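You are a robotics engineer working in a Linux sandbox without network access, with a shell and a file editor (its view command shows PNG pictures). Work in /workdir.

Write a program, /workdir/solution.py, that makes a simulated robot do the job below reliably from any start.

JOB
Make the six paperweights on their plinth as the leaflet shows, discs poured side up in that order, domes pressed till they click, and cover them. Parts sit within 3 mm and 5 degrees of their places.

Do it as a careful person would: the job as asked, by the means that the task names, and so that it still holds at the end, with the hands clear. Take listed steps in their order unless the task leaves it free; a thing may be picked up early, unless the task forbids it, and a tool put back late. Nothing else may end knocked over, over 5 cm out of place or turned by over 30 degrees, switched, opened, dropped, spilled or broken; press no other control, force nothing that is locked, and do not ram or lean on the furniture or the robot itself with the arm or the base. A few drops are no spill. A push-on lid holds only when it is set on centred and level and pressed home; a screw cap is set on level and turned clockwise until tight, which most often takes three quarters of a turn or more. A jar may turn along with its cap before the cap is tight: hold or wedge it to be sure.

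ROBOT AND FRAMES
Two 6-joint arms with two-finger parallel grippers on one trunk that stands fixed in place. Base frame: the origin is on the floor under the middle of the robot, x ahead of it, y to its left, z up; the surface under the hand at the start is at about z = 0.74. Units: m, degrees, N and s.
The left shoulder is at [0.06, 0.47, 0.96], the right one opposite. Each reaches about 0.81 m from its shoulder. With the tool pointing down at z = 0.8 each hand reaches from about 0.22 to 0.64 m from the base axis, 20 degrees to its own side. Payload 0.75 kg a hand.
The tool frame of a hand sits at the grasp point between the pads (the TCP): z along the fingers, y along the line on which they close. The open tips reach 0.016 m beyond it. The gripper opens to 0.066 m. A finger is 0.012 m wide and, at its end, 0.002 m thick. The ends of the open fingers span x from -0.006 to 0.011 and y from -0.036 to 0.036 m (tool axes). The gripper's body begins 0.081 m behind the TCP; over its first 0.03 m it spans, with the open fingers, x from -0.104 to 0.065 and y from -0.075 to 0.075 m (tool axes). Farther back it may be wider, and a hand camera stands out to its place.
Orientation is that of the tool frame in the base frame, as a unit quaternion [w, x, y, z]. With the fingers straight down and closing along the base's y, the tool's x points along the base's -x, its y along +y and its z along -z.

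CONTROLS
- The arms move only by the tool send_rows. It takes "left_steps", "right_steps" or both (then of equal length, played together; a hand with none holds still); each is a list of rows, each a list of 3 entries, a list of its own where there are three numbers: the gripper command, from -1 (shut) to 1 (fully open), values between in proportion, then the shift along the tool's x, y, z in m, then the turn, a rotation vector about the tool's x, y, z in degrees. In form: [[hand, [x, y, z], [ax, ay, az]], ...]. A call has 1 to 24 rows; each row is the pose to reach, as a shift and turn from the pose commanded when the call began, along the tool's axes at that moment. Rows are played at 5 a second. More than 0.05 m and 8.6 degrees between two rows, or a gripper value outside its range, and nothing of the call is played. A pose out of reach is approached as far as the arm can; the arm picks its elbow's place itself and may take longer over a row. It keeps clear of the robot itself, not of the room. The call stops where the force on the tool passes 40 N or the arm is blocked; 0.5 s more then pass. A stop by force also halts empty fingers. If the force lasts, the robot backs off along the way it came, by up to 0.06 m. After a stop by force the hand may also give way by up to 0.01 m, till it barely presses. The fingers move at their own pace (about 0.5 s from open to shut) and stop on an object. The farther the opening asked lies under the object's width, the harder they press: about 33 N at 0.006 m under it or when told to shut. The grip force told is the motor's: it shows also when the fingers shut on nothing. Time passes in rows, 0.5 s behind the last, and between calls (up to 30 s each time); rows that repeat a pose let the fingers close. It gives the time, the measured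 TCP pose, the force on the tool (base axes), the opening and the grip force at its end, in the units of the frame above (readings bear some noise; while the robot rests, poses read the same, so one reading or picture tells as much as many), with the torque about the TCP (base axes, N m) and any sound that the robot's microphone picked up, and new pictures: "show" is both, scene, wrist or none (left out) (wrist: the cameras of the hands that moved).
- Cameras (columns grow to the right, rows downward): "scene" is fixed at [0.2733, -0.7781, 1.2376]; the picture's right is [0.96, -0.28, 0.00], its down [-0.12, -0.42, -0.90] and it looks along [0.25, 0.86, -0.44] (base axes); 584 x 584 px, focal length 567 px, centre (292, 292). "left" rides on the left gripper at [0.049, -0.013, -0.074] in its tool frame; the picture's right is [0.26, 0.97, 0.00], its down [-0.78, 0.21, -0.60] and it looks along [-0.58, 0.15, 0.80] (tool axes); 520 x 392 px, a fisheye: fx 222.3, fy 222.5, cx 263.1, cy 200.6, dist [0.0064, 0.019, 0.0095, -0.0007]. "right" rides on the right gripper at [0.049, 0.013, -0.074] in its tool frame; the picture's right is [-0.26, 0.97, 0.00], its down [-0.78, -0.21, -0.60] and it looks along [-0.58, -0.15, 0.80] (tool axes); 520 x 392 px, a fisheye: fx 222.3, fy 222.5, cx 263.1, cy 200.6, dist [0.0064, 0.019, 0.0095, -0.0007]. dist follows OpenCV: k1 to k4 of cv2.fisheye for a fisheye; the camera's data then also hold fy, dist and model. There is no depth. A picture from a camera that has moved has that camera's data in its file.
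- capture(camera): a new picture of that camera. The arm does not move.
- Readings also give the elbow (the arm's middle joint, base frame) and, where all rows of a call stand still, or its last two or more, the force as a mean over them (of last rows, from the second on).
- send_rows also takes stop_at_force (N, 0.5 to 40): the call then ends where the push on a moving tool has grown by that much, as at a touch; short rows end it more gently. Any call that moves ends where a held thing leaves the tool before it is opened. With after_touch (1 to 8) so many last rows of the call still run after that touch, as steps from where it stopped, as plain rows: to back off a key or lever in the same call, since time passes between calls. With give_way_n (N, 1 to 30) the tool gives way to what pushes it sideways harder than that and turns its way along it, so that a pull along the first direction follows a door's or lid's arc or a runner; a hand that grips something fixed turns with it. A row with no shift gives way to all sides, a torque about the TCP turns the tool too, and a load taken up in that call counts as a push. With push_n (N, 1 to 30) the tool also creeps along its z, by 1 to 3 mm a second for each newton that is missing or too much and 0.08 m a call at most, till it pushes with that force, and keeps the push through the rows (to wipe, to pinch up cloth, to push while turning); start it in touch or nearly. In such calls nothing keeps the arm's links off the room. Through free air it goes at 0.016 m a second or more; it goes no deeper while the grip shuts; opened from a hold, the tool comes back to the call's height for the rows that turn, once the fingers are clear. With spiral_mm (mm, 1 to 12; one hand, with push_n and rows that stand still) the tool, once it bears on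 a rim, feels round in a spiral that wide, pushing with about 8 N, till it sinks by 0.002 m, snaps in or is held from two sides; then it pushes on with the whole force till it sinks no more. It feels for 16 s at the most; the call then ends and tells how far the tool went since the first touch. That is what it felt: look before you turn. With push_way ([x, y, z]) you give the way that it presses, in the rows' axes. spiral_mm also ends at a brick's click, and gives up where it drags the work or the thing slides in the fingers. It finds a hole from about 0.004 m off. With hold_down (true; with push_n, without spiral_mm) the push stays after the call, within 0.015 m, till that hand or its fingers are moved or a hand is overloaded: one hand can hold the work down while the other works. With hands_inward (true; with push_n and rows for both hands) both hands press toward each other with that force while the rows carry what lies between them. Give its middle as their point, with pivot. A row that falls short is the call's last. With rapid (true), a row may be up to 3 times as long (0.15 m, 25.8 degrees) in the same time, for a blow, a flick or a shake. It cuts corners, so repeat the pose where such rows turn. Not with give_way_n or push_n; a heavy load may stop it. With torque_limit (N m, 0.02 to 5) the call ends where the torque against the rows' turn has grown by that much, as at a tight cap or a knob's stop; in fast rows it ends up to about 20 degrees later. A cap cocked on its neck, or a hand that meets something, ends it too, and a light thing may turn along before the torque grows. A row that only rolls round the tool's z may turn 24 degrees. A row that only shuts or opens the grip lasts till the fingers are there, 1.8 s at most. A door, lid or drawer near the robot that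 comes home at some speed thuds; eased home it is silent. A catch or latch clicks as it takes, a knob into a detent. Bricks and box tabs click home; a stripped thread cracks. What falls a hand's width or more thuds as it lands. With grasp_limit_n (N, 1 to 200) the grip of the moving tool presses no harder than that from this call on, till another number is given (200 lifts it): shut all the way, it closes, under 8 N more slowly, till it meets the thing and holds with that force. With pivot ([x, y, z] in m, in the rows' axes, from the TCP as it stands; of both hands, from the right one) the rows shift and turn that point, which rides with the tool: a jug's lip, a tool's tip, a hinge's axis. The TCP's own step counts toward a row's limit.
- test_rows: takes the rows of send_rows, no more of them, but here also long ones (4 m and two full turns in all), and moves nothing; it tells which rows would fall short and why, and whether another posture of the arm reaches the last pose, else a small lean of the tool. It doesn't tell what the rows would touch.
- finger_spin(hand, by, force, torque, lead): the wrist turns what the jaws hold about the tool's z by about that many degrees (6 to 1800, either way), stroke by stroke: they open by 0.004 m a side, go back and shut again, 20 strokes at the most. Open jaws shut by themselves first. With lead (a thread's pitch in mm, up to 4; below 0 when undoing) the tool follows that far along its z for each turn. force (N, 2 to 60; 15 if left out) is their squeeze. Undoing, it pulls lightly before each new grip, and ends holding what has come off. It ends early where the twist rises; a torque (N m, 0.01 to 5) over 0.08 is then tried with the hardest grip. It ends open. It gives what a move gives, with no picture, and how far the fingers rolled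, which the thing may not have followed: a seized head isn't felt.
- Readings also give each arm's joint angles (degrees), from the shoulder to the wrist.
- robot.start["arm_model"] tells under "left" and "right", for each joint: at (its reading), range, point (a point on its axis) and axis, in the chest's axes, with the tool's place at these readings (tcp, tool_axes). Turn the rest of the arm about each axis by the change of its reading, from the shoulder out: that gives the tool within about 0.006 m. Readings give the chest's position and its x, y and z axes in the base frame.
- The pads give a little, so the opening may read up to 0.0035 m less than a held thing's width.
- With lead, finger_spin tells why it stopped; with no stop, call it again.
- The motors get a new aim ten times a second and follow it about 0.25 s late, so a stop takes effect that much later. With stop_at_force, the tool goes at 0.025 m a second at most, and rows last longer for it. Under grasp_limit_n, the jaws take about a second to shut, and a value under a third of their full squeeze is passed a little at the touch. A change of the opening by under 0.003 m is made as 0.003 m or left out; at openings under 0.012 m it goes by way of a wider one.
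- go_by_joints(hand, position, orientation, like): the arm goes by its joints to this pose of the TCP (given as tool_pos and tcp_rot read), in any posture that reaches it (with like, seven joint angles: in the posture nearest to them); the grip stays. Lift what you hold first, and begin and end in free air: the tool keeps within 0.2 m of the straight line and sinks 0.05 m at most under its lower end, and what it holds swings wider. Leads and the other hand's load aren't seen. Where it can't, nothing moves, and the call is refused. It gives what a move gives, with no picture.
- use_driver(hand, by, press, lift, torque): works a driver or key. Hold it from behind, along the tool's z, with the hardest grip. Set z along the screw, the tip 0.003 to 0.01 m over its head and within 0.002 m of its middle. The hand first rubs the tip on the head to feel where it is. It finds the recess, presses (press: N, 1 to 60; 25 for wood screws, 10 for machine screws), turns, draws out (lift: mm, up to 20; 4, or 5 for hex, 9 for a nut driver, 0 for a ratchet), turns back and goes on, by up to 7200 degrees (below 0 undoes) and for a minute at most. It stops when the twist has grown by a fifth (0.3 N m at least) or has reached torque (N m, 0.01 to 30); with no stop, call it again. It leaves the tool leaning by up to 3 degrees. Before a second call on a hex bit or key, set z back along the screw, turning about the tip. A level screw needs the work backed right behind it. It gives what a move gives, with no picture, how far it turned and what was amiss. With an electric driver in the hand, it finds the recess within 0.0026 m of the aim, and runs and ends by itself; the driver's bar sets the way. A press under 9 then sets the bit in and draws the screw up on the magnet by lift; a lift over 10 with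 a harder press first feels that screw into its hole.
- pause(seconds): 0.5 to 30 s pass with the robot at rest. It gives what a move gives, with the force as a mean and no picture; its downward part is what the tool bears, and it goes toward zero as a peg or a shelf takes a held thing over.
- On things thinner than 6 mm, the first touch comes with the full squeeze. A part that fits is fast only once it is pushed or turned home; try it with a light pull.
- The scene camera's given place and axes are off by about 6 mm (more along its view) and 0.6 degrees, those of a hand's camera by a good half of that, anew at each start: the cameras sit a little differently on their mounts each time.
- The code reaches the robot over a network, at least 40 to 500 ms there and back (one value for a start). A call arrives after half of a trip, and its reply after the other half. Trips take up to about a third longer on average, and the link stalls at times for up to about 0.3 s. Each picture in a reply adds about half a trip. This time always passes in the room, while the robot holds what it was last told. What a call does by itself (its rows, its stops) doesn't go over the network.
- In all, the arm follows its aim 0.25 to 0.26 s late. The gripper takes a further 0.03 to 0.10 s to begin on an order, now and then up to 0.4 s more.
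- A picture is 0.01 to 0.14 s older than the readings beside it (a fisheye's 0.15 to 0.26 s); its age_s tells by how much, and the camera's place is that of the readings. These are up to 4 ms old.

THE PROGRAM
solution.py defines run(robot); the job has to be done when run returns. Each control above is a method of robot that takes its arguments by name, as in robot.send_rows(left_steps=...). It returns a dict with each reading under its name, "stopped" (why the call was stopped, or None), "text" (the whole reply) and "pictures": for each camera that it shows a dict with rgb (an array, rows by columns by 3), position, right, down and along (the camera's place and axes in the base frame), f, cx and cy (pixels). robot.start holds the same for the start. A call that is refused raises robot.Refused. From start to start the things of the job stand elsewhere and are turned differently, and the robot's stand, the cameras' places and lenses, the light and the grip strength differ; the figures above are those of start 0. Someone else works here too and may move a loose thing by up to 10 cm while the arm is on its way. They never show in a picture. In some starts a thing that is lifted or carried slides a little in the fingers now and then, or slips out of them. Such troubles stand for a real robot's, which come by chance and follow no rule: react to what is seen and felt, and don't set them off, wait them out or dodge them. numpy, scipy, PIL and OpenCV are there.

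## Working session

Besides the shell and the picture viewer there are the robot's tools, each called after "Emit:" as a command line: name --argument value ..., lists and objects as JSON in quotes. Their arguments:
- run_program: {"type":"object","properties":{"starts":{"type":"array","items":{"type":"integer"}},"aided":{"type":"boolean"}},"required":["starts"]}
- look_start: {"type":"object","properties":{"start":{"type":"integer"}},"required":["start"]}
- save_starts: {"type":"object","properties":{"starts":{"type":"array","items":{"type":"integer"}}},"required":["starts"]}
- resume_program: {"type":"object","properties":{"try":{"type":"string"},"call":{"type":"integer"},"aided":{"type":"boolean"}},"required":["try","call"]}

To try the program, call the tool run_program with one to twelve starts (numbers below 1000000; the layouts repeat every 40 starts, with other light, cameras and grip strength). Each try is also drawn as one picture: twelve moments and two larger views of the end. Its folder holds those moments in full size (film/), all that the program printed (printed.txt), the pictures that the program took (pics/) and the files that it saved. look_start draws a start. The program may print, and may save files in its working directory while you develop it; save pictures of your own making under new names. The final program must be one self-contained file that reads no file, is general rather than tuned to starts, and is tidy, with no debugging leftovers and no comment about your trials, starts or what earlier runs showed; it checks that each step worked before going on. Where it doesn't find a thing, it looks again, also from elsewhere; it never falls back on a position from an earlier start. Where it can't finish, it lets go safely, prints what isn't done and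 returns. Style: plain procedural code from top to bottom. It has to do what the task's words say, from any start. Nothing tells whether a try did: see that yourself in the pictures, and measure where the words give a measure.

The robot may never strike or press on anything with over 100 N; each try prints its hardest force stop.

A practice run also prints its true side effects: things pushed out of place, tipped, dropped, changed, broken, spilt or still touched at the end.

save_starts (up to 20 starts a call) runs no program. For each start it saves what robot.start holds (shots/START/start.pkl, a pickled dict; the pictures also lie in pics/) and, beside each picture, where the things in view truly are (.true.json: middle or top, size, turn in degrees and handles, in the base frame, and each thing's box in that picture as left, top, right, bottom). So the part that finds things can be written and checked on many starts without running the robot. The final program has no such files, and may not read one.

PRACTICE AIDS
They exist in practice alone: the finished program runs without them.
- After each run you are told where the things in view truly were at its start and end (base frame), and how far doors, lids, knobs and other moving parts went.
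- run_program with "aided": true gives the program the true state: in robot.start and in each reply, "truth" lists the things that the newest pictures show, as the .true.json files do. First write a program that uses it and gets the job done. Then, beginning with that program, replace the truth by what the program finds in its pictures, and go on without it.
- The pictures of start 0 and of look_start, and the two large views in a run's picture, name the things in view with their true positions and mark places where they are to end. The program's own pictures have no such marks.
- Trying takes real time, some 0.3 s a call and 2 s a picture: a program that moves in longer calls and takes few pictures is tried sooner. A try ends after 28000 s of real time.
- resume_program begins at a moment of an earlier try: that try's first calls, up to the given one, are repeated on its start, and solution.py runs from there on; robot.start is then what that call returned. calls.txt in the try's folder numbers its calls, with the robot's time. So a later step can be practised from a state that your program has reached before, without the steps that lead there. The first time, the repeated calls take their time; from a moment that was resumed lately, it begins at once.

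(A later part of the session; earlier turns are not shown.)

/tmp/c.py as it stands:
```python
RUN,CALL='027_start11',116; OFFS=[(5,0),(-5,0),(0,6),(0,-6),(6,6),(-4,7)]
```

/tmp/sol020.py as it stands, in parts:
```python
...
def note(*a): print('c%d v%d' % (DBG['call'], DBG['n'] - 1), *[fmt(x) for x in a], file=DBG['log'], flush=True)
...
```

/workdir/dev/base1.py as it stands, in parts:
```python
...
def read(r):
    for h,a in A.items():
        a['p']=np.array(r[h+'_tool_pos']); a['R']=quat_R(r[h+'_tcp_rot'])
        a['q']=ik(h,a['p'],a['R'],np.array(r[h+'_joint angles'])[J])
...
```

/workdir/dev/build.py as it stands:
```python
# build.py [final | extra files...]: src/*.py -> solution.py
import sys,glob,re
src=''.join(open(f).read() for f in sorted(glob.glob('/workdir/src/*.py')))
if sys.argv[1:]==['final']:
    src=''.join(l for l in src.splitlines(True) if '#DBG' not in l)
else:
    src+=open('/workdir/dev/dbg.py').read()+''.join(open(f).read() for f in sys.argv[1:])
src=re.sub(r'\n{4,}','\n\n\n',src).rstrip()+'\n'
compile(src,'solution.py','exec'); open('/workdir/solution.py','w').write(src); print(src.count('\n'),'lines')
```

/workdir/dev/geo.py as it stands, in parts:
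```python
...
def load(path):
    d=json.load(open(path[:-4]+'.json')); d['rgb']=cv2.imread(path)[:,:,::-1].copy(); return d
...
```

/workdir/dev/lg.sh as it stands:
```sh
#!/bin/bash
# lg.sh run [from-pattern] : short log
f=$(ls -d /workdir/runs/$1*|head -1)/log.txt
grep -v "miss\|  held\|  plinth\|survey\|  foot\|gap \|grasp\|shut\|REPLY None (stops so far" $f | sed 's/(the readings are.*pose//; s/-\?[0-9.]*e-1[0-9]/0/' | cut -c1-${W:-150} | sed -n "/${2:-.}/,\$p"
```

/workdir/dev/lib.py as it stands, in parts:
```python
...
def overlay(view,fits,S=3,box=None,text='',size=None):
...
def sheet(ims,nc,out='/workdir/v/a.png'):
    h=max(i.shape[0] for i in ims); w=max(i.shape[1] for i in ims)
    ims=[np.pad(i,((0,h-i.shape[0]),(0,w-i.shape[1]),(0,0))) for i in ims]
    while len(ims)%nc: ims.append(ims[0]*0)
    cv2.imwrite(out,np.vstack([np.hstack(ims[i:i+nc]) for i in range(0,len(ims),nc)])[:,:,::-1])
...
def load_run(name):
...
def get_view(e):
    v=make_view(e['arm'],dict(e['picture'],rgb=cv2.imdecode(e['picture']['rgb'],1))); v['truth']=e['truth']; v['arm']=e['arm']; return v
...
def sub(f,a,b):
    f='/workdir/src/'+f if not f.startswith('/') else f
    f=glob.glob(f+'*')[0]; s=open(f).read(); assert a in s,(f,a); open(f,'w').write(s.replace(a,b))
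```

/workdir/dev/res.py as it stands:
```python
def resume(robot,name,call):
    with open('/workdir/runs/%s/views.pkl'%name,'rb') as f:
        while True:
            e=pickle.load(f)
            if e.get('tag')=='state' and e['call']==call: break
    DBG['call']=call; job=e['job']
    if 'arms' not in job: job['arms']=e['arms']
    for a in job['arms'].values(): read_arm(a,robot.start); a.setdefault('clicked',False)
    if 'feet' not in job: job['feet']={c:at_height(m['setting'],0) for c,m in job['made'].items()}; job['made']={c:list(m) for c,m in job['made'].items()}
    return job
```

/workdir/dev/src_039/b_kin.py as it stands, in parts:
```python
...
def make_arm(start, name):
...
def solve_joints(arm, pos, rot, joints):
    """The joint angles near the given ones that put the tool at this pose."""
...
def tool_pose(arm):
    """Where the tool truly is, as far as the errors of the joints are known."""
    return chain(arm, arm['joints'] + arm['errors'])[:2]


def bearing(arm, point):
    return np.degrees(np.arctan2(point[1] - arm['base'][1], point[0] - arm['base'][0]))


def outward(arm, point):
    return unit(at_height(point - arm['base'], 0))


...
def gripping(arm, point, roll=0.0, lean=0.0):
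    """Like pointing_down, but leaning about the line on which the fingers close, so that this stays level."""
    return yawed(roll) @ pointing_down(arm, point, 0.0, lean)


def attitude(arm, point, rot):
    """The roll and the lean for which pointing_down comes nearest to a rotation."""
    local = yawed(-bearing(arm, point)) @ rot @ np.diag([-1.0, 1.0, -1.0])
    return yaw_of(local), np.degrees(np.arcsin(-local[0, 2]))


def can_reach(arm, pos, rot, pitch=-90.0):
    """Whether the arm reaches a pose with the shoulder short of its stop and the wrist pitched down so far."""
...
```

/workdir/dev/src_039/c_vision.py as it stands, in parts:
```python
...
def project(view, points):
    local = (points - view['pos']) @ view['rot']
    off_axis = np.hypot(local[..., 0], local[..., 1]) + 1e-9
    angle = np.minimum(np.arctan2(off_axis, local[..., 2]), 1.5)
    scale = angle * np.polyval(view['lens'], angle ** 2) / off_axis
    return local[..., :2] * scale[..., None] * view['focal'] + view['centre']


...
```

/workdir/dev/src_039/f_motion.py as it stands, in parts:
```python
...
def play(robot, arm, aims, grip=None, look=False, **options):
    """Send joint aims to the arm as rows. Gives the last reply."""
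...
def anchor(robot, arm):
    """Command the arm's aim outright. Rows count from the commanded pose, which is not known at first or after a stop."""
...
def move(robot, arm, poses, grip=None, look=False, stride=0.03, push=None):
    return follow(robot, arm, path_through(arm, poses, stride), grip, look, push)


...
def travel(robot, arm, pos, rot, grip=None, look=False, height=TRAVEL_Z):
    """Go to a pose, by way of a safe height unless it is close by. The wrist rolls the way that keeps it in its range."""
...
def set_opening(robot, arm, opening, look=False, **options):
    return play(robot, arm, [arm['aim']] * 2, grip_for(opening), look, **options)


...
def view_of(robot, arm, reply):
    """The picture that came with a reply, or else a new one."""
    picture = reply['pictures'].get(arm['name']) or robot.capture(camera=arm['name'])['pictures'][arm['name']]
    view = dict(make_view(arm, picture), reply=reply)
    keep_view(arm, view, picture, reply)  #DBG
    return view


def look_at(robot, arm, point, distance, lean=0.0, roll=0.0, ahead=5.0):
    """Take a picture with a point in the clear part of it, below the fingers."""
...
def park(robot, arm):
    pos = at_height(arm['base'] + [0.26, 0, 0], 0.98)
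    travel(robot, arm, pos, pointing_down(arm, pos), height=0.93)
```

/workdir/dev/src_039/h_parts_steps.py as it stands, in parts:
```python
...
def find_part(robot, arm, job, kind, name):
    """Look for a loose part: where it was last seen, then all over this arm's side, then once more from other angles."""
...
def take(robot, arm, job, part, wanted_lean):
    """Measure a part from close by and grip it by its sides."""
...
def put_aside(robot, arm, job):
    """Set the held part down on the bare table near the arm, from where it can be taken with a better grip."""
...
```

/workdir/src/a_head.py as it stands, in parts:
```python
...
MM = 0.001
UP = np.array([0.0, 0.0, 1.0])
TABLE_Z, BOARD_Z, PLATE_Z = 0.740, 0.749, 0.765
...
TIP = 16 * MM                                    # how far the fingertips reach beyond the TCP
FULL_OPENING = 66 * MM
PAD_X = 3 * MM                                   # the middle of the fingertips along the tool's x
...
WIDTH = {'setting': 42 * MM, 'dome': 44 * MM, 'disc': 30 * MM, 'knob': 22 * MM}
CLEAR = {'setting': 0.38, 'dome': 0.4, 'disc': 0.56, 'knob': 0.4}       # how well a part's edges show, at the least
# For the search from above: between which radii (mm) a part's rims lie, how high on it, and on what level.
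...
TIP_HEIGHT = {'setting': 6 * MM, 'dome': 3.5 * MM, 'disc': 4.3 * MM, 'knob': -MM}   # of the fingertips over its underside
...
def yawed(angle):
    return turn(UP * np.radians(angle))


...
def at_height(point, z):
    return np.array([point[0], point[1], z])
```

View /workdir/v/a.png

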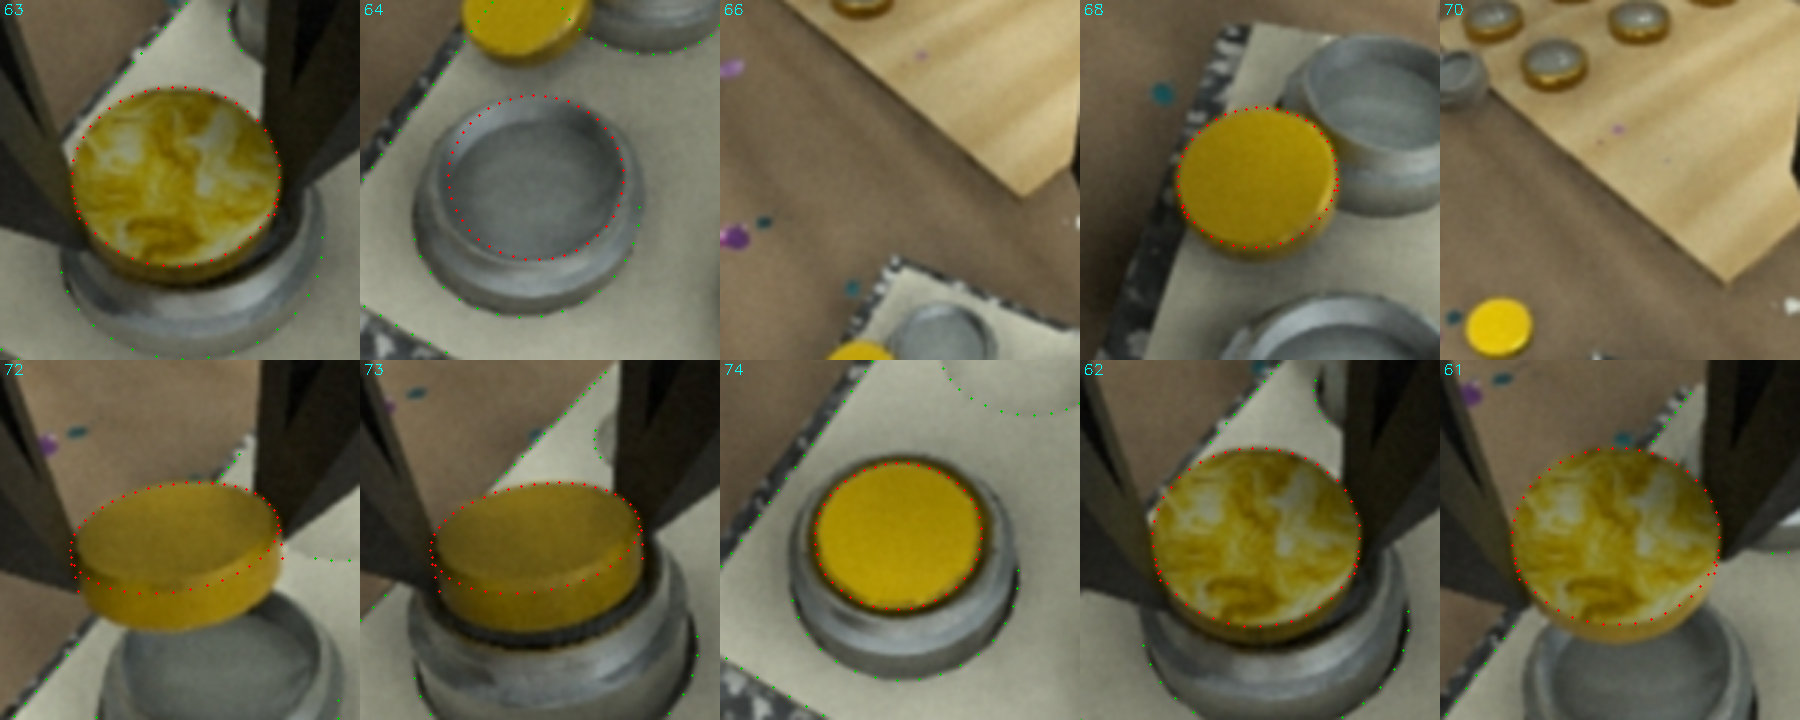

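```bash
cd /workdir && sed -i "s/'disc': 0.56, 'knob': 0.4}/'disc': 0.54, 'knob': 0.4}/" src/a_head.py && W=170 bash dev/lg.sh 039_start52 | sed -n '/c38[0-9] /,$p' | grep -v "start \|stroke" | head -50; python3 - <<'E'
exec(open('/workdir/dev/lib.py').read())
V,K=load_run('039_start52'); ims=[]
H=[k for k in K if k['tag']=='hover' and k['fit']['kind']=='dome']
print([k['n'] for k in H])
for k in H[3:11]:
    v=get_view(V[k['n']]); c=project(v,k['fit']['pos']+[0,0,.008]).astype(int); x,y=np.clip(c[0],65,455),np.clip(c[1],65,327)
    v['image']=cv2.imdecode(V[k['n']]['picture']['rgb'],1).astype(np.float32)
    ims.append(overlay(v,[],S=3,box=(x-65,y-65,x+65,y+65),text=k['n']))
sheet(ims,4)
E
```

```text
c382 v117 hover dome 0.616 111 [0.44 0.53 -0.26] [644.8 400.9 749.2] tilt 0.269 (0 4.0)
c387 v117 REPLY stopped in row 5 (left hand): the held thing left the tool; the commanded pose is now the measured one (stopped in row 5 (left hand): the held thing left 
c387 v117 SLIP [606.7 363.3 832.9]
c387 v117 ===== dome teal
c388 v117 ANCHOR left [-0.03 -0.01 -0.02 -0.00 0.09 -0.00]
c391 v119 hover dome 0.486 97 [0.04 -0.69 5.28] [646.8 382.9 754.1] tilt 14.5 (0 4.0)
c392 v120 hover dome 0.471 113 [-2.43 0.50 6.63] [644.4 383.4 760.7] tilt 0.22 (-15.1 14.2)
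c393 v121 hover dome 0.469 111 [-0.20 0.16 0.55] [644.2 383.5 761.3] tilt 0.368 (0 4.0)
c421 v127 SETBACK the dome does not go in
c421 v127 ===== dome teal
c428 v129 hover dome 0.513 110 [0.15 0.37 -2.89] [325.6 228.6 752.4] tilt 0.197 (0 -0)
c459 v137 SETBACK the dome does not go in
c459 v137 ===== dome teal
c466 v139 hover dome 0.513 111 [1.79 -1.47 2.34] [337.4 218.4 742.3] tilt 0.385 (0 -0)
c484 v146 SETBACK the dome does not go in
c484 v146 ===== dome teal
c491 v148 hover dome 0.51 109 [1.67 -0.75 1.56] [336.5 214.5 742.1] tilt 0.575 (0 -0)
c511 v155 SETBACK the dome does not go in
c511 v155 ===== dome teal
c518 v157 hover dome 0.508 110 [1.89 -0.36 3.09] [338.3 215.5 741.9] tilt 0.2 (0 -0)
c545 v165 SETBACK the dome does not go in
c545 v165 ===== dome teal
c547 v165 REPLY stopped in row 3 (left hand): the force on the tool passed its limit at 42 N  is now the measured one) (2.4 -3.0 -0.4)
c551 v165 ANCHOR left [0.04 0.00 0.02 0.43 -0.39 -0.28]
c554 v167 closer dome [335.0 214.9 751.9] 0.548 0.311
c555 v168 hover dome 0.519 110 [-0.63 0.11 0.57] [334.3 215.0 752.5] tilt 0.267 (0 -0)
c572 v171 placed False dome teal dome (0.398 105 [1.20 -0.26 0.11] 0) (0.487 111 [1.03 -3.08 5.31] 6.3)
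c573 v172 placed False dome teal dome (0.347 111 [-1.80 -0.31 -0.32] 0) (0.489 111 [1.09 -2.80 5.10] 0.977)
c574 v173 placed False dome teal dome (0.323 111 [1.32 -0.13 -0.15] 8.54e-07) (0.48 112 [0.87 -0.59 8.47] 2.4)
c574 v173 ===== dome teal
c575 v174 hover dome 0.553 88 [0.22 -4.33 2.38] [273.4 29.8 783.8] tilt 16.3 (-29.8 -2.0)
c576 v175 hover dome 0.453 110 [0.90 0.51 0.99] [274.3 30.3 784.8] tilt 17.7 (0.249 16.1)
c598 v183 SETBACK the dome does not go in
c598 v183 ===== dome teal
c605 v185 hover dome 0.508 110 [1.55 -0.58 3.43] [338.7 216.7 742.4] tilt 0.534 (0 -0)
c619 v190 SETBACK the dome does not go in
c619 v190 ===== dome teal
c626 v192 hover dome 0.505 111 [1.85 -0.29 3.09] [337.4 212.6 742.3] tilt 0.274 (0 -0)
c645 v198 SETBACK the dome does not go in
c645 v198 ===== dome teal
c652 v200 hover dome 0.505 110 [1.30 -0.50 1.93] [336.8 215.4 742.1] tilt 0.508 (0 -0)
c676 v207 SETBACK the dome does not go in
c676 v207 ===== dome teal
c683 v209 hover dome 0.519 110 [2.03 -0.91 2.08] [335.4 215.7 742.3] tilt 0.325 (0 -0)
c700 v214 SETBACK the dome does not go in
c700 v214 ===== dome teal
c707 v216 hover dome 0.56 88 [2.91 -0.79 -12.3] [339.5 211.8 744.4] tilt 21.7 (0 -0)
c708 v217 hover dome 0.426 113 [4.19 -0.01 -1.02] [343.7 211.8 743.4] tilt 0.533 (15.1 12.9)
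c709 v218 hover dome 0.561 98 [-2.58 -0.91 0.83] [341.1 210.9 744.2] tilt 31.5 (0 -0)
c710 v219 hover dome 0.417 114 [2.83 1.00 -0.85] [343.9 211.9 743.3] tilt 0.363 (15.2 12.9)
[90, 95, 100, 105, 111, 117, 119, 120, 121, 129, 139, 148, 157, 168, 174, 175, 185, 192, 200, 209, 216, 217, 218, 219, 233, 234, 235, 236]
```

View /workdir/v/a.png

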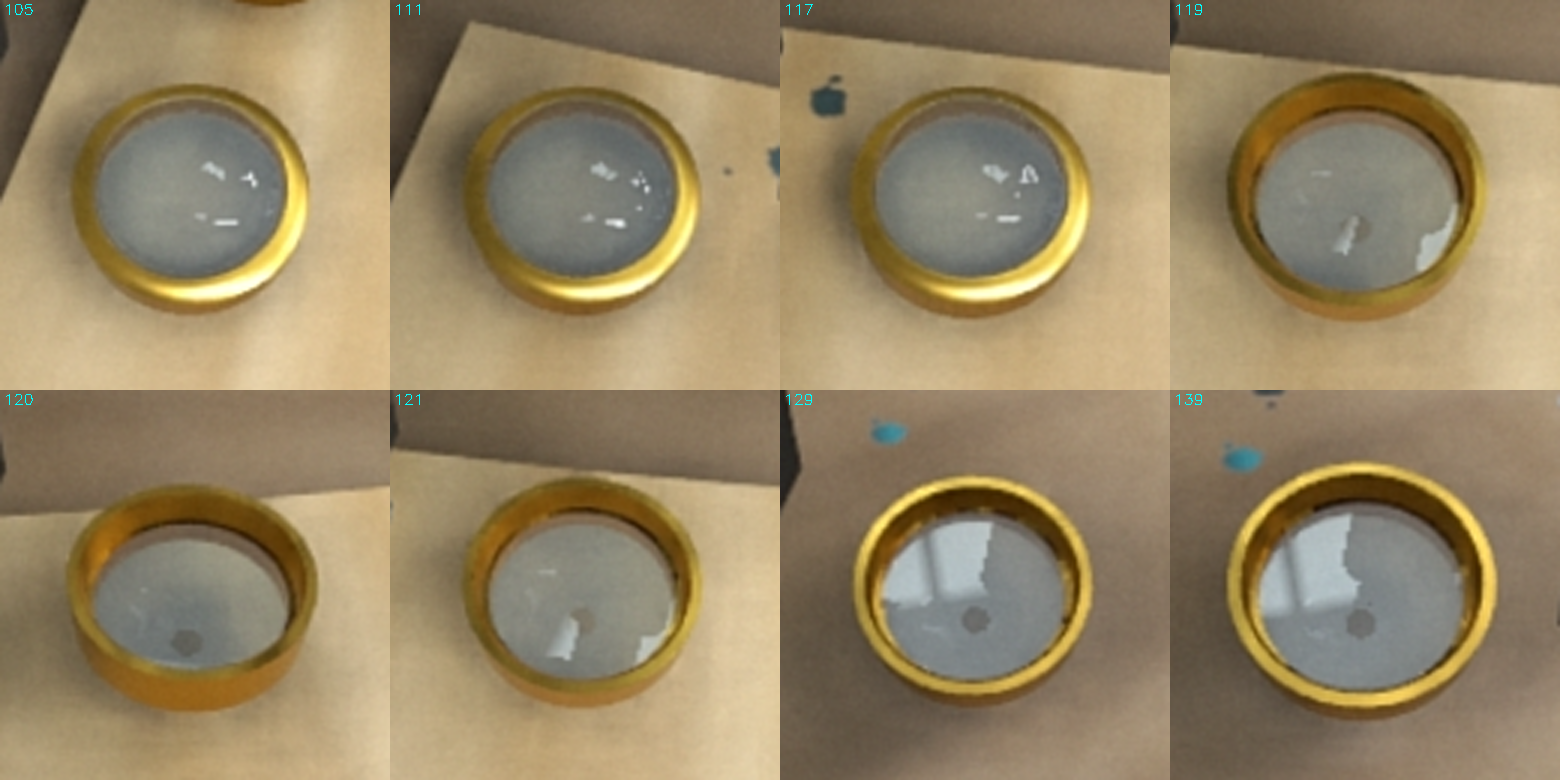

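```bash
cd /workdir
cat > dev/exp24.py <<'E'

def swing(robot, arm, pos, rot, pitch):
    """Go to a pose by the joints, with the wrist pitched to the given side, which rows cannot pass to."""
    seed = arm['joints'] * [1, 1, 1, 0, 0, 0] + [0, 0, 0, 0, pitch, 0]
    arm['aim'] = solve_joints(arm, pos, rot, seed) - arm['errors']
    note('swing', arm['aim'])
    anchor(robot, arm)


def turn_over(robot, arm, job, grip=4.0):
    held, spot = arm['held'], np.array([0.335, np.sign(arm['base'][1]) * 0.215, TABLE_Z])
    upright, rot = gripping(arm, spot), gripping(arm, spot, 0, 50)
    axle, way, radius = np.array([PAD_X, 0, TIP - 3.5 * MM]), outward(arm, spot), WIDTH[held['kind']] / 2
    pos = spot + radius * UP + 0.02 * way - rot @ axle
    travel(robot, arm, pos + 0.08 * UP, upright)
    swing(robot, arm, pos + 0.08 * UP, rot, -60)
    view_of(robot, arm, move(robot, arm, [(pos + 0.012 * UP, rot)], look=True))
    view_of(robot, arm, move(robot, arm, [(pos - 3 * MM * UP, rot)], stride=0.005, push=0 * UP, look=True))
    note('touch', (tool_pose(arm)[0] - pos) / MM, arm['opening'] / MM)
    r = play(robot, arm, [arm['aim']] * 3, grasp_limit_n=grip)
    note('light', r[arm['name'] + '_gripper_force'], arm['opening'] / MM)
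    for d in (15, 30, 45):
        view_of(robot, arm, move(robot, arm, [(pos - 4 * MM * UP - d * MM * way, rot)], stride=0.005, push=-UP - way, look=True))
        note('roll', (tool_pose(arm)[0] - pos) @ yawed(bearing(arm, spot)) / MM, arm['opening'] / MM, arm['joints'])
    arm['held'] = None
    view_of(robot, arm, set_opening(robot, arm, min(2 * radius + 0.016, FULL_OPENING), look=True, grasp_limit_n=200))
    view_of(robot, arm, move(robot, arm, [(pos + 0.08 * UP - 0.04 * way, rot)], look=True))
    swing(robot, arm, pos + 0.08 * UP, upright, 40)
    job['last seen'] = spot - 0.03 * way
    view_of(robot, arm, dict(pictures={}))


def run(robot):
    job = resume(robot, RUN, CALL)
    arm = job['arms']['right' if KIND == 'disc' else 'left']
    job['mistaken'], job['in the way'] = [], []
    part = find_part(robot, arm, job, KIND, NAME)
    take(robot, arm, job, part, -15)
    note('attitude', attitude(arm, *tool_pose(arm)))
    if attitude(arm, *tool_pose(arm))[1] > -8:
        put_aside(robot, arm, job)
        take(robot, arm, job, find_part(robot, arm, job, KIND, NAME), -15)
    turn_over(robot, arm, job)
    spot = job['last seen']
    look_at(robot, arm, spot, 0.26, 4.0, 0, ahead=8.0)
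    look_at(robot, arm, spot, 0.17, 8.0)
    look_at(robot, arm, spot, 0.13, 0.0, ahead=22)
    look_at(robot, arm, spot, 0.13, -15.0, ahead=22)
    park(robot, arm)
E
echo "RUN,CALL,KIND,NAME='039_start52',387,'dome','dome'" > /tmp/c.py; python3 dev/build.py dev/res.py /tmp/c.py dev/exp24.py; grep "=====" runs/039_start52/log.txt | head -20 | tr '\n' ';'; sed -n 385,392p runs/039_start52/calls.txt | cut -c1-200
```

```text
1700 lines
c32 v11 ===== setting pink;c48 v16 ===== setting blue;c64 v21 ===== setting yellow;c82 v26 ===== setting purple;c90 v28 ===== setting purple;c109 v33 ===== setting orange;c115 v36 ===== setting orange;c122 v38 ===== setting orange;c137 v43 ===== setting teal;c157 v50 ===== disc pink;c170 v55 ===== disc blue;c186 v61 ===== disc yellow;c218 v72 ===== disc purple;c232 v77 ===== disc orange;c248 v82 ===== disc teal;c266 v88 ===== dome pink;c288 v93 ===== dome blue;c308 v98 ===== dome yellow;c330 v103 ===== dome purple;c354 v108 ===== dome orange;385 808.6 s send_rows
386 809.9 s send_rows
387 812.1 s send_rows
388 813.6 s send_rows
389 814.5 s go_by_joints
390 816.3 s send_rows
391 819.5 s send_rows
392 822.2 s send_rows
```

Emit:
resume_program --try "039_start52" --call 387

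```text
start 52: the program ran to its end; ended at 893 s after 38 calls; force stops 0; side effects: none; picture: runs/040_start52/film.png
truly, at the start (base frame, m): slate plinth middle [0.485, 0.099, 0.752], turned 177.0 degrees; metal setting middle [0.472, 0.318, 0.758], turned -164.0 degrees; teal poured disc middle [0.505, -0.279, 0.759], turned -85.0 degrees; metal setting middle [0.503, 0.252, 0.758], turned -90.0 degrees; orange poured disc middle [0.563, -0.274, 0.759], turned -85.0 degrees; metal setting middle [0.575, 0.324, 0.758], turned -90.0 degrees; purple poured disc middle [0.494, -0.155, 0.759], turned -85.0 degrees; metal setting middle [0.575, 0.252, 0.758], turned -90.0 degrees; yellow poured disc middle [0.557, -0.212, 0.759], turned -85.0 degrees; metal setting middle [0.647, 0.324, 0.758], turned -90.0 degrees; blue poured disc middle [0.552, -0.15, 0.759], turned -85.0 degrees; metal setting middle [0.671, 0.209, 0.756], turned 108.0 degrees; pink poured disc middle [0.5, -0.217, 0.759], turned -85.0 degrees; clear cover middle [0.666, -0.267, 0.784], turned 90.0 degrees; glass dome middle [0.503, 0.468, 0.76], turned -90.0 degrees; glass dome middle [0.503, 0.396, 0.76], turned -90.0 degrees
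truly, at the end (base frame, m): slate plinth middle [0.337, -0.002, 0.752], turned 179.0 degrees; metal setting middle [0.402, -0.038, 0.77], turned 158.0 degrees; teal poured disc middle [0.272, 0.031, 0.775], turned -41.0 degrees; metal setting middle [0.336, -0.037, 0.77], turned -127.0 degrees; metal setting middle [0.271, -0.035, 0.77], turned -146.0 degrees; purple poured disc middle [0.404, 0.028, 0.775], turned -68.0 degrees; metal setting middle [0.404, 0.028, 0.77], turned -122.0 degrees; yellow poured disc middle [0.271, -0.035, 0.775], turned -50.0 degrees; metal setting middle [0.271, 0.031, 0.77], turned -141.0 degrees; blue poured disc middle [0.336, -0.036, 0.775], turned -61.0 degrees; pink poured disc middle [0.402, -0.039, 0.775], turned -62.0 degrees; clear cover middle [0.675, -0.267, 0.784], turned 90.0 degrees; glass dome middle [0.402, -0.038, 0.784], turned -150.0 degrees; glass dome middle [0.336, -0.037, 0.784], turned -139.0 degrees; glass dome middle [0.404, 0.028, 0.784], turned -141.0 degrees; glass dome middle [0.271, -0.035, 0.784], turned 146.0 degrees
```

```bash
cd /workdir && W=200 bash dev/lg.sh 040; python3 - <<'E'
exec(open('/workdir/dev/lib.py').read())
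V,K=load_run('040'); ns=sorted(V)[-12:]
sheet([overlay(get_view(V[n]),[],S=1,box=(90,0,430,300),text=n) for n in ns],4)
E
```

```text
c388 v-1 ANCHOR left [-0.01 0.01 -0.04 0.11 0.27 0.00]
c391 v1 hover dome 0.468 98 [0.02 -0.73 4.34] [646.7 382.6 754.2] tilt 14.3 (0 4.0)
c392 v2 hover dome 0.431 111 [-1.78 0.33 -6.01] [644.9 383.0 748.2] tilt 0.587 (-15.0 4.1)
c393 v3 hover dome 0.412 109 [1.97 0.27 4.63] [646.9 383.2 752.8] tilt 12.4 (0 4.0)
c394 v4 hover dome 0.45 97 [0.46 1.27 1.07] [647.4 384.5 753.9] tilt 18.3 (0.00238 4.4)
c398 v4 attitude (-0.0863 4.8)
c405 v6 hover dome 0.565 95 [-0.02 0.56 2.28] [334.0 216.1 741.6] tilt 0.31 (0 -16.0)
c409 v6 swing [42.8 7.97 145.4 1.21 -24.3 0.10]
c409 v6 ANCHOR left [0.08 -8.00 36.4 0.10 -76.3 -0.22]
c412 v8 touch [0.62 -3.21 -0.01] 41.2
c413 v8 light 4.5 41.5
c414 v9 roll [-11.2 -0.40 -0.16] 41.5 [42.9 28.1 146.6 1.28 -46.5 0.01]
c415 v10 roll [-25.7 0.09 -1.41] 41.5 [42.7 28.1 149.3 0.81 -49.1 0.28]
c416 v11 roll [-40.3 -0.04 -2.81] 41.5 [42.7 28.3 152.0 0.91 -51.9 0.21]
c418 v13 swing [42.8 17.3 108.9 1.22 52.9 0.09]
c418 v13 ANCHOR left [-0.48 14.9 -43.8 -0.80 80.6 0.52]
```

View /workdir/v/a.png

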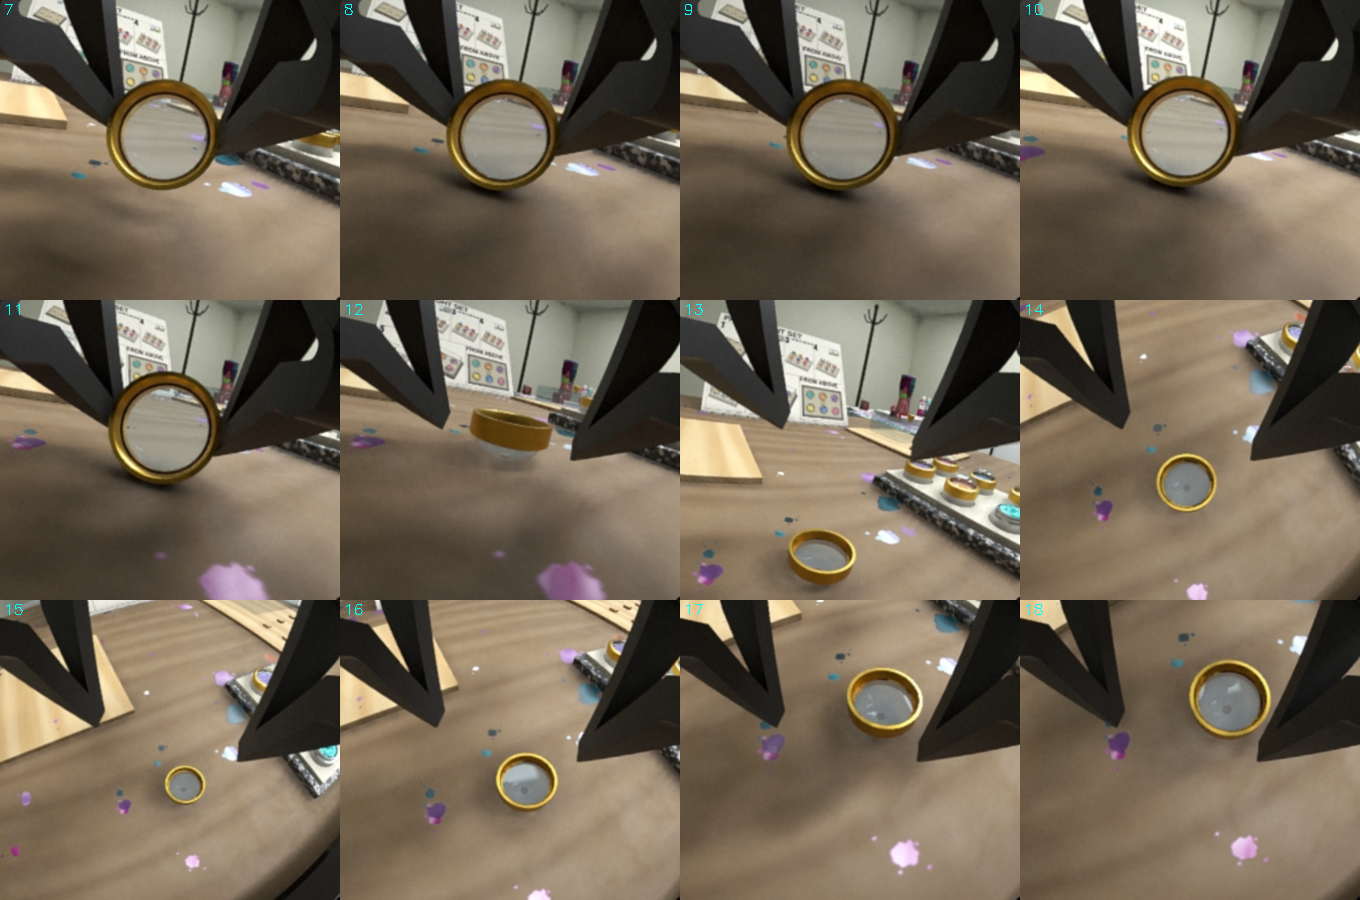

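```bash
cd /workdir && python3 - <<'E'
s=open('dev/exp24.py').read()
a=s.index("    r = play(robot, arm, [arm['aim']] * 3, grasp_limit_n=grip)"); b=s.index("    arm['held'] = None")
s=s[:a]+'''    for grip, deep in ((2, 4), (1, 3), (2, 9), (1, 7)):
        r = play(robot, arm, [arm['aim']] * 3, grasp_limit_n=grip)
        note('light', r[arm['name'] + '_gripper_force'], arm['opening'] / MM, r[arm['name'] + '_contact_force'])
        move(robot, arm, [(pos - deep * MM * UP, rot)], stride=0.005, push=0 * UP)
        r = move(robot, arm, [(pos - deep * MM * UP - 30 * MM * way, rot)], stride=0.005, push=-way, look=True)
        view_of(robot, arm, r)
        note('roll', (tool_pose(arm)[0] - pos) @ yawed(bearing(arm, spot)) / MM, arm['opening'] / MM, r[arm['name'] + '_contact_force'])
        play(robot, arm, [arm['aim']] * 3, grasp_limit_n=15)
        view_of(robot, arm, move(robot, arm, [(pos + 10 * MM * UP - 30 * MM * way, rot), (pos + 10 * MM * UP, rot)], look=True))
        move(robot, arm, [(pos - MM * UP, rot)], stride=0.005, push=0 * UP)
'''+s[b:]
open('dev/exp25.py','w').write(s)
E
python3 dev/build.py dev/res.py /tmp/c.py dev/exp25.py
```

```text
1705 lines
```

Emit:
resume_program --try "039_start52" --call 387

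```text
start 52: the program ran to its end; ended at 920 s after 56 calls; force stops 0; side effects: none; picture: runs/041_start52/film.png
truly, at the start (base frame, m): slate plinth middle [0.485, 0.099, 0.752], turned 177.0 degrees; metal setting middle [0.472, 0.318, 0.758], turned -164.0 degrees; teal poured disc middle [0.505, -0.279, 0.759], turned -85.0 degrees; metal setting middle [0.503, 0.252, 0.758], turned -90.0 degrees; orange poured disc middle [0.563, -0.274, 0.759], turned -85.0 degrees; metal setting middle [0.575, 0.324, 0.758], turned -90.0 degrees; purple poured disc middle [0.494, -0.155, 0.759], turned -85.0 degrees; metal setting middle [0.575, 0.252, 0.758], turned -90.0 degrees; yellow poured disc middle [0.557, -0.212, 0.759], turned -85.0 degrees; metal setting middle [0.647, 0.324, 0.758], turned -90.0 degrees; blue poured disc middle [0.552, -0.15, 0.759], turned -85.0 degrees; metal setting middle [0.671, 0.209, 0.756], turned 108.0 degrees; pink poured disc middle [0.5, -0.217, 0.759], turned -85.0 degrees; clear cover middle [0.666, -0.267, 0.784], turned 90.0 degrees; glass dome middle [0.503, 0.468, 0.76], turned -90.0 degrees; glass dome middle [0.503, 0.396, 0.76], turned -90.0 degrees
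truly, at the end (base frame, m): slate plinth middle [0.337, -0.002, 0.752], turned 179.0 degrees; metal setting middle [0.402, -0.038, 0.77], turned 158.0 degrees; teal poured disc middle [0.272, 0.031, 0.775], turned -41.0 degrees; metal setting middle [0.336, -0.037, 0.77], turned -127.0 degrees; metal setting middle [0.271, -0.035, 0.77], turned -146.0 degrees; purple poured disc middle [0.404, 0.028, 0.775], turned -68.0 degrees; metal setting middle [0.404, 0.028, 0.77], turned -122.0 degrees; yellow poured disc middle [0.271, -0.035, 0.775], turned -50.0 degrees; metal setting middle [0.271, 0.031, 0.77], turned -141.0 degrees; blue poured disc middle [0.336, -0.036, 0.775], turned -61.0 degrees; pink poured disc middle [0.402, -0.039, 0.775], turned -62.0 degrees; clear cover middle [0.675, -0.267, 0.784], turned 90.0 degrees; glass dome middle [0.402, -0.038, 0.784], turned -150.0 degrees; glass dome middle [0.336, -0.037, 0.784], turned -139.0 degrees; glass dome middle [0.404, 0.028, 0.784], turned -141.0 degrees; glass dome middle [0.271, -0.035, 0.784], turned 146.0 degrees
```

```bash
cd /workdir && W=200 bash dev/lg.sh 041 swing; python3 - <<'E'
exec(open('/workdir/dev/lib.py').read())
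V,K=load_run('041'); ns=[n for n in sorted(V) if n>=7][:12]
sheet([overlay(get_view(V[n]),[],S=1,box=(150,70,400,260),text=n) for n in ns],6)
E
```

```text
c407 v3 swing [42.8 7.97 145.4 1.21 -24.3 0.10]
c407 v3 ANCHOR left [0.03 -8.03 36.2 -0.20 -76.3 0.50]
c410 v5 touch [2.36 -2.00 -0.51] 42.0
c411 v5 light 3.5 42.9 (-3.2 3.9 5.3)
c413 v6 roll [-27.8 0.10 -1.36] 42.9 (3.9 -3.0 -9.1)
c417 v7 light 3.0 42.9 (-2.2 4.6 4.1)
c419 v8 roll [-28.8 1.34 -1.62] 42.9 (4.0 -4.1 -12.0)
c423 v9 light 3.4 42.6 (-3.5 3.2 4.4)
c425 v10 roll [-26.2 -0.42 -5.90] 42.9 (4.1 -4.6 6.9)
c429 v11 light 3.0 42.9 (-2.5 2.0 5.4)
c431 v12 roll [-27.6 0.19 -5.43] 42.9 (4.2 -3.6 -11.1)
c436 v15 swing [42.8 17.3 108.9 1.22 52.9 0.09]
c436 v15 ANCHOR left [-0.20 15.0 -43.7 0.51 80.3 -0.29]
```

View /workdir/v/a.png

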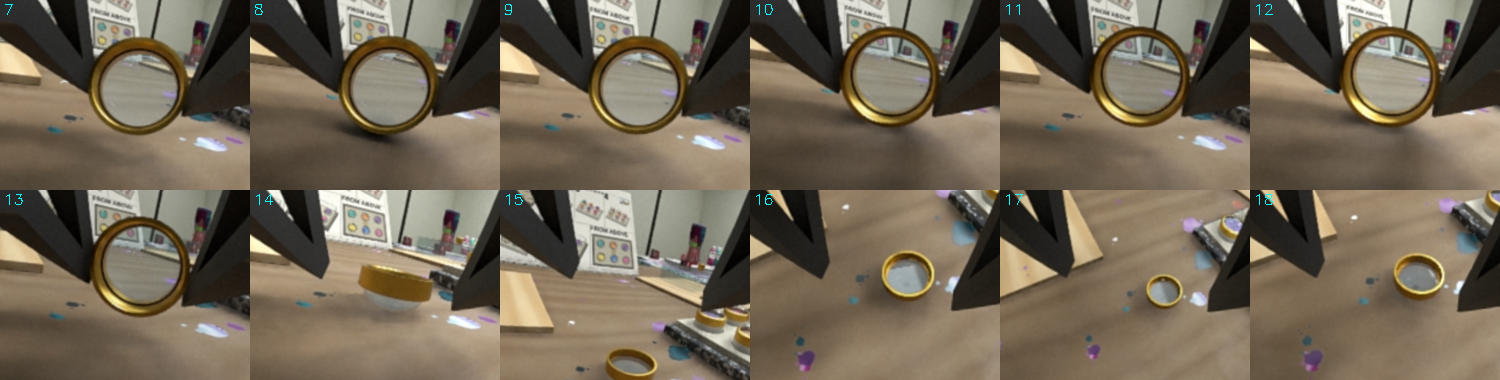

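```bash
cd /workdir
python3 - <<'E'
exec(open('/workdir/dev/lib.py').read())
ims=[]
for s in range(20):
    st=pickle.load(open(f'shots/{s}/start.pkl','rb'))
    p=st['pictures']['scene']
    x,y=np.meshgrid(np.arange(0.62,0.12,-0.004),np.arange(0.7,-0.7,-0.004),indexing='ij')
    P=np.stack([x,y,0*x+0.74],-1)-p['position']
    d=P@p['along']; u=(P@p['right'])/d*p['f']+p['cx']; v=(P@p['down'])/d*p['f']+p['cy']
    im=cv2.remap(p['rgb'],u.astype(np.float32),v.astype(np.float32),1).copy()
    for sg in (-1,1):
        cv2.rectangle(im,(int((0.7-sg*0.18)/.004),int((0.62-.40)/.004)),(int((0.7-sg*0.42)/.004),int((0.62-.245)/.004)),(255,0,0),1)
    ims.append(im)
sheet(ims,4)
arm=make_arm(st,'left'); print(st['arm_model']['left']['range'])
for name in ('left','right'):
  arm=make_arm(st,name); sg=np.sign(arm['base'][1])
  A=np.array([.32,sg*.33,.76]); B=np.array([.32,sg*.22,.77])
  j=solve_joints(arm,A,gripping(arm,A),arm['joints'])
  for pos,lean in [(A,0),(A,-20),(A,-40),(A,-20),(A,0),((A+B)/2,20),(B,40),(B,62)]:
    rot=gripping(arm,pos,-sg*90-bearing(arm,pos),lean)
    j=solve_joints(arm,pos,rot,j); print(name,lean,j,attitude(arm,pos,rot),can_reach(arm,pos,rot,18))
E
```

```text
[[-175.0, 175.0], [-104.0, 70.0], [0.0, 0.0], [2.0, 178.0], [-175.0, 175.0], [-105.0, 126.0], [-175.0, 175.0]]
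left 0 [ 28.28  18.96 132.92  -0.09  28.15 -61.68] (np.float64(-61.71633058069127), np.float64(-0.0)) True
left -20 [ 38.69  25.09 124.49 -22.05  45.45 -33.73] (np.float64(-61.71633058069127), np.float64(-9.326595341855898)) True
left -40 [ 45.89  35.05 114.39 -29.64  64.9  -23.05] (np.float64(-61.71633058069127), np.float64(-17.732699167361133)) True
left -20 [ 38.68  25.09 124.49 -22.05  45.45 -33.73] (np.float64(-61.71633058069127), np.float64(-9.326595341855898)) True
left 0 [ 28.28  18.96 132.92  -0.09  28.15 -61.68] (np.float64(-61.71633058069127), np.float64(-0.0)) True
left 20 [  25.97   19.74  134.22   47.76   24.49 -107.71] (np.float64(-53.14420853458448), np.float64(11.837970696019337)) False
left 40 [  25.07   25.64  134.19   89.11   35.58 -147.57] (np.float64(-46.13475526258591), np.float64(26.450793870197895)) False
left 62 [  15.81   37.63  134.75  101.7    60.14 -171.57] (np.float64(-46.13475526258591), np.float64(37.72349502082259)) False
right 0 [ 28.32  18.97 132.89  -0.09  28.16 -61.66] (np.float64(61.682163372856564), np.float64(-0.0)) True
right -20 [ 38.71  25.1  124.45 -22.04  45.48 -33.73] (np.float64(61.682163372856564), np.float64(-9.337022409124712)) True
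right -40 [ 45.92  35.06 114.34 -29.62  64.93 -23.06] (np.float64(61.682163372856564), np.float64(-17.753002030368222)) True
right -20 [ 38.71  25.1  124.45 -22.04  45.48 -33.73] (np.float64(61.682163372856564), np.float64(-9.337022409124712)) True
right 0 [ 28.32  18.97 132.89  -0.09  28.16 -61.66] (np.float64(61.682163372856564), np.float64(-0.0)) True
right 20 [  26.     19.75  134.2    47.75   24.48 -107.68] (np.float64(53.11600138120175), np.float64(11.84585645636795)) False
right 40 [  25.11   25.65  134.18   89.15   35.56 -147.57] (np.float64(46.11185456615984), np.float64(26.462645997513953)) False
right 62 [  15.86   37.63  134.74  101.75   60.13 -171.58] (np.float64(46.111854566159835), np.float64(37.74192440718298)) False
```

View /workdir/v/a.png

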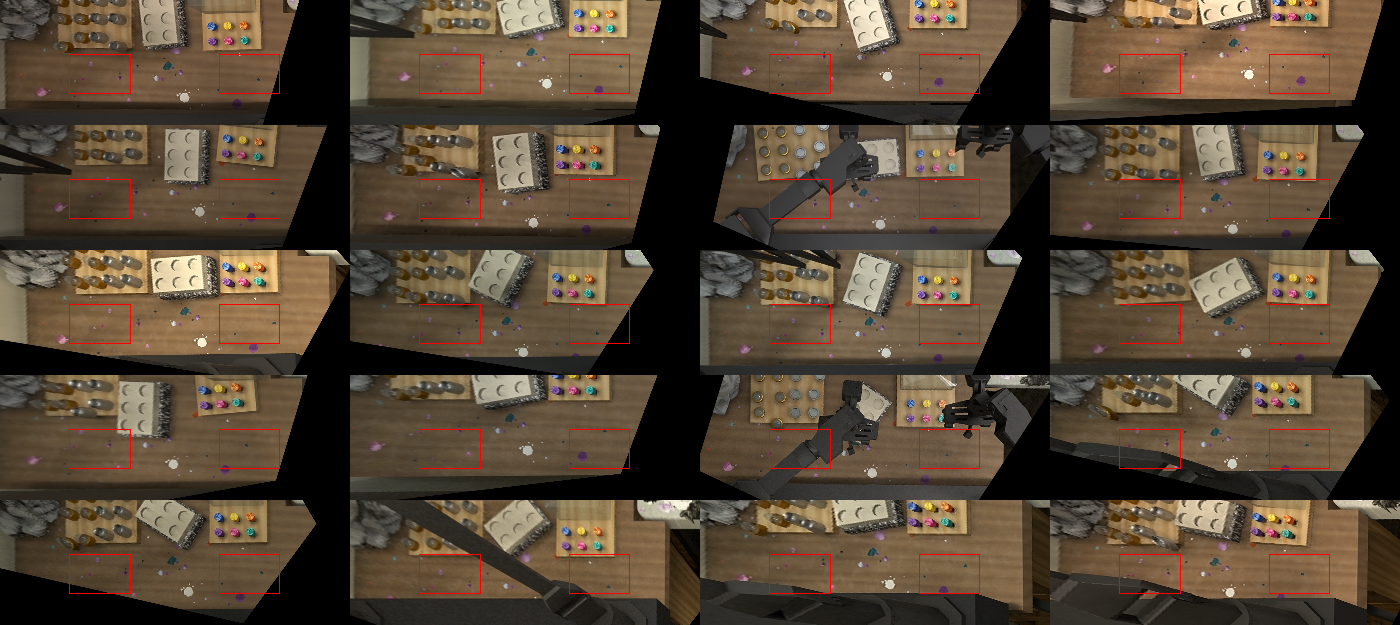

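```bash
cd /workdir && cat > dev/exp26.py <<'E'

def swing(robot, arm, pos, rot, pitch):
    """Go to a pose by the joints, with the wrist pitched to the given side, which rows cannot pass to."""
    seed = arm['joints'] * [1, 1, 1, 0, 0, 0] + [0, 0, 0, 0, pitch, 0]
    arm['aim'] = solve_joints(arm, pos, rot, seed) - arm['errors']
    note('swing', arm['aim'])
    anchor(robot, arm)


def steep_grasp(arm, part, around, wanted_lean):
    rot = gripping(arm, part['pos'], -np.sign(arm['base'][1]) * 90 - bearing(arm, part['pos']), -41)
    slant = np.radians(41)
    height = TIP_HEIGHT[part['kind']] + (3.5 * np.cos(slant) + 4.5 * np.sin(slant)) * MM
    base = TABLE_Z + (0.0115 if part['kind'] == 'dome' else 0)
    return at_height(part['pos'], base + height) - rot @ [PAD_X, 0, TIP - 3.5 * MM], rot


def turn_over(robot, arm, job, lean, moving):
    held, spot = arm['held'], np.array([0.35, np.sign(arm['base'][1]) * 0.2, TABLE_Z])
    upright, rot = gripping(arm, spot), gripping(arm, spot, 0, lean)
    way, radius = outward(arm, spot), WIDTH[held['kind']] / 2
    pos = spot + (0.008 - (rot @ [0.065, 0, -0.081])[2]) * UP
    note('edge over table', (pos + rot @ [PAD_X, 0, TIP - 3.5 * MM] - spot)[2] - radius)
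    travel(robot, arm, pos + 0.08 * UP, upright)
    swing(robot, arm, pos + 0.08 * UP, rot, -60)
    r = move(robot, arm, [(pos, rot)], look=True, stride=0.015)
    view_of(robot, arm, r)
    robot.capture(camera='scene')
    note('low', (tool_pose(arm)[0] - pos) / MM, arm['joints'], r[arm['name'] + '_contact_force'])
    arm['held'] = None
    view_of(robot, arm, set_opening(robot, arm, min(2 * radius + 0.016, FULL_OPENING), look=True))
    view_of(robot, arm, move(robot, arm, [(pos + 0.08 * UP, rot)], look=True))
    swing(robot, arm, pos + 0.08 * UP, upright, 40)
    job['last seen'] = spot
    view_of(robot, arm, dict(pictures={}))


def run(robot):
    global choose_grasp
    job = resume(robot, RUN, CALL)
    arm = job['arms']['right' if KIND == 'disc' else 'left']
    job['mistaken'], job['in the way'] = [], []
    part = find_part(robot, arm, job, KIND, NAME)
    take(robot, arm, job, part, 0)
    put_aside(robot, arm, job)
    part = find_part(robot, arm, job, KIND, NAME)
    choose_grasp = steep_grasp
    take(robot, arm, job, part, -41)
    robot.capture(camera='scene')
    view_of(robot, arm, dict(pictures={}))
    turn_over(robot, arm, job, 72, False)
    spot = job['last seen']
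    look_at(robot, arm, spot, 0.26, 4.0, 0, ahead=8.0)
    look_at(robot, arm, spot, 0.17, 8.0)
    look_at(robot, arm, spot, 0.13, 0.0, ahead=22)
    look_at(robot, arm, spot, 0.13, -15.0, ahead=22)
    park(robot, arm)
E
python3 - <<'E'
exec(open('/workdir/dev/lib.py').read())
sub('h_parts',"np.array([0.335, np.sign(arm['base'][1]) * 0.215, TABLE_Z])","np.array([0.32, np.sign(arm['base'][1]) * 0.32, TABLE_Z])")
E
python3 dev/build.py dev/res.py /tmp/c.py dev/exp26.py
```

```text
1708 lines
```

Emit:
resume_program --try "039_start52" --call 387

```text
start 52: the program ran to its end; ended at 878 s after 32 calls; force stops 0; side effects: none; picture: runs/042_start52/film.png
truly, at the start (base frame, m): slate plinth middle [0.485, 0.099, 0.752], turned 177.0 degrees; metal setting middle [0.472, 0.318, 0.758], turned -164.0 degrees; teal poured disc middle [0.505, -0.279, 0.759], turned -85.0 degrees; metal setting middle [0.503, 0.252, 0.758], turned -90.0 degrees; orange poured disc middle [0.563, -0.274, 0.759], turned -85.0 degrees; metal setting middle [0.575, 0.324, 0.758], turned -90.0 degrees; purple poured disc middle [0.494, -0.155, 0.759], turned -85.0 degrees; metal setting middle [0.575, 0.252, 0.758], turned -90.0 degrees; yellow poured disc middle [0.557, -0.212, 0.759], turned -85.0 degrees; metal setting middle [0.647, 0.324, 0.758], turned -90.0 degrees; blue poured disc middle [0.552, -0.15, 0.759], turned -85.0 degrees; metal setting middle [0.671, 0.209, 0.756], turned 108.0 degrees; pink poured disc middle [0.5, -0.217, 0.759], turned -85.0 degrees; clear cover middle [0.666, -0.267, 0.784], turned 90.0 degrees; glass dome middle [0.503, 0.468, 0.76], turned -90.0 degrees; glass dome middle [0.503, 0.396, 0.76], turned -90.0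 degrees
truly, at the end (base frame, m): slate plinth middle [0.337, -0.002, 0.752], turned 179.0 degrees; metal setting middle [0.402, -0.038, 0.77], turned 158.0 degrees; teal poured disc middle [0.272, 0.031, 0.775], turned -41.0 degrees; metal setting middle [0.336, -0.037, 0.77], turned -127.0 degrees; metal setting middle [0.271, -0.035, 0.77], turned -146.0 degrees; purple poured disc middle [0.404, 0.028, 0.775], turned -68.0 degrees; metal setting middle [0.404, 0.028, 0.77], turned -122.0 degrees; yellow poured disc middle [0.271, -0.035, 0.775], turned -50.0 degrees; metal setting middle [0.271, 0.031, 0.77], turned -141.0 degrees; blue poured disc middle [0.336, -0.036, 0.775], turned -61.0 degrees; metal setting middle [0.338, 0.03, 0.77], turned 111.0 degrees; pink poured disc middle [0.402, -0.039, 0.775], turned -62.0 degrees; clear cover middle [0.675, -0.267, 0.784], turned 90.0 degrees; glass dome middle [0.402, -0.038, 0.784], turned -150.0 degrees; glass dome middle [0.336, -0.037, 0.784], turned -139.0 degrees; glass dome middle [0.404, 0.028, 0.784], turned -141.0 degrees
```

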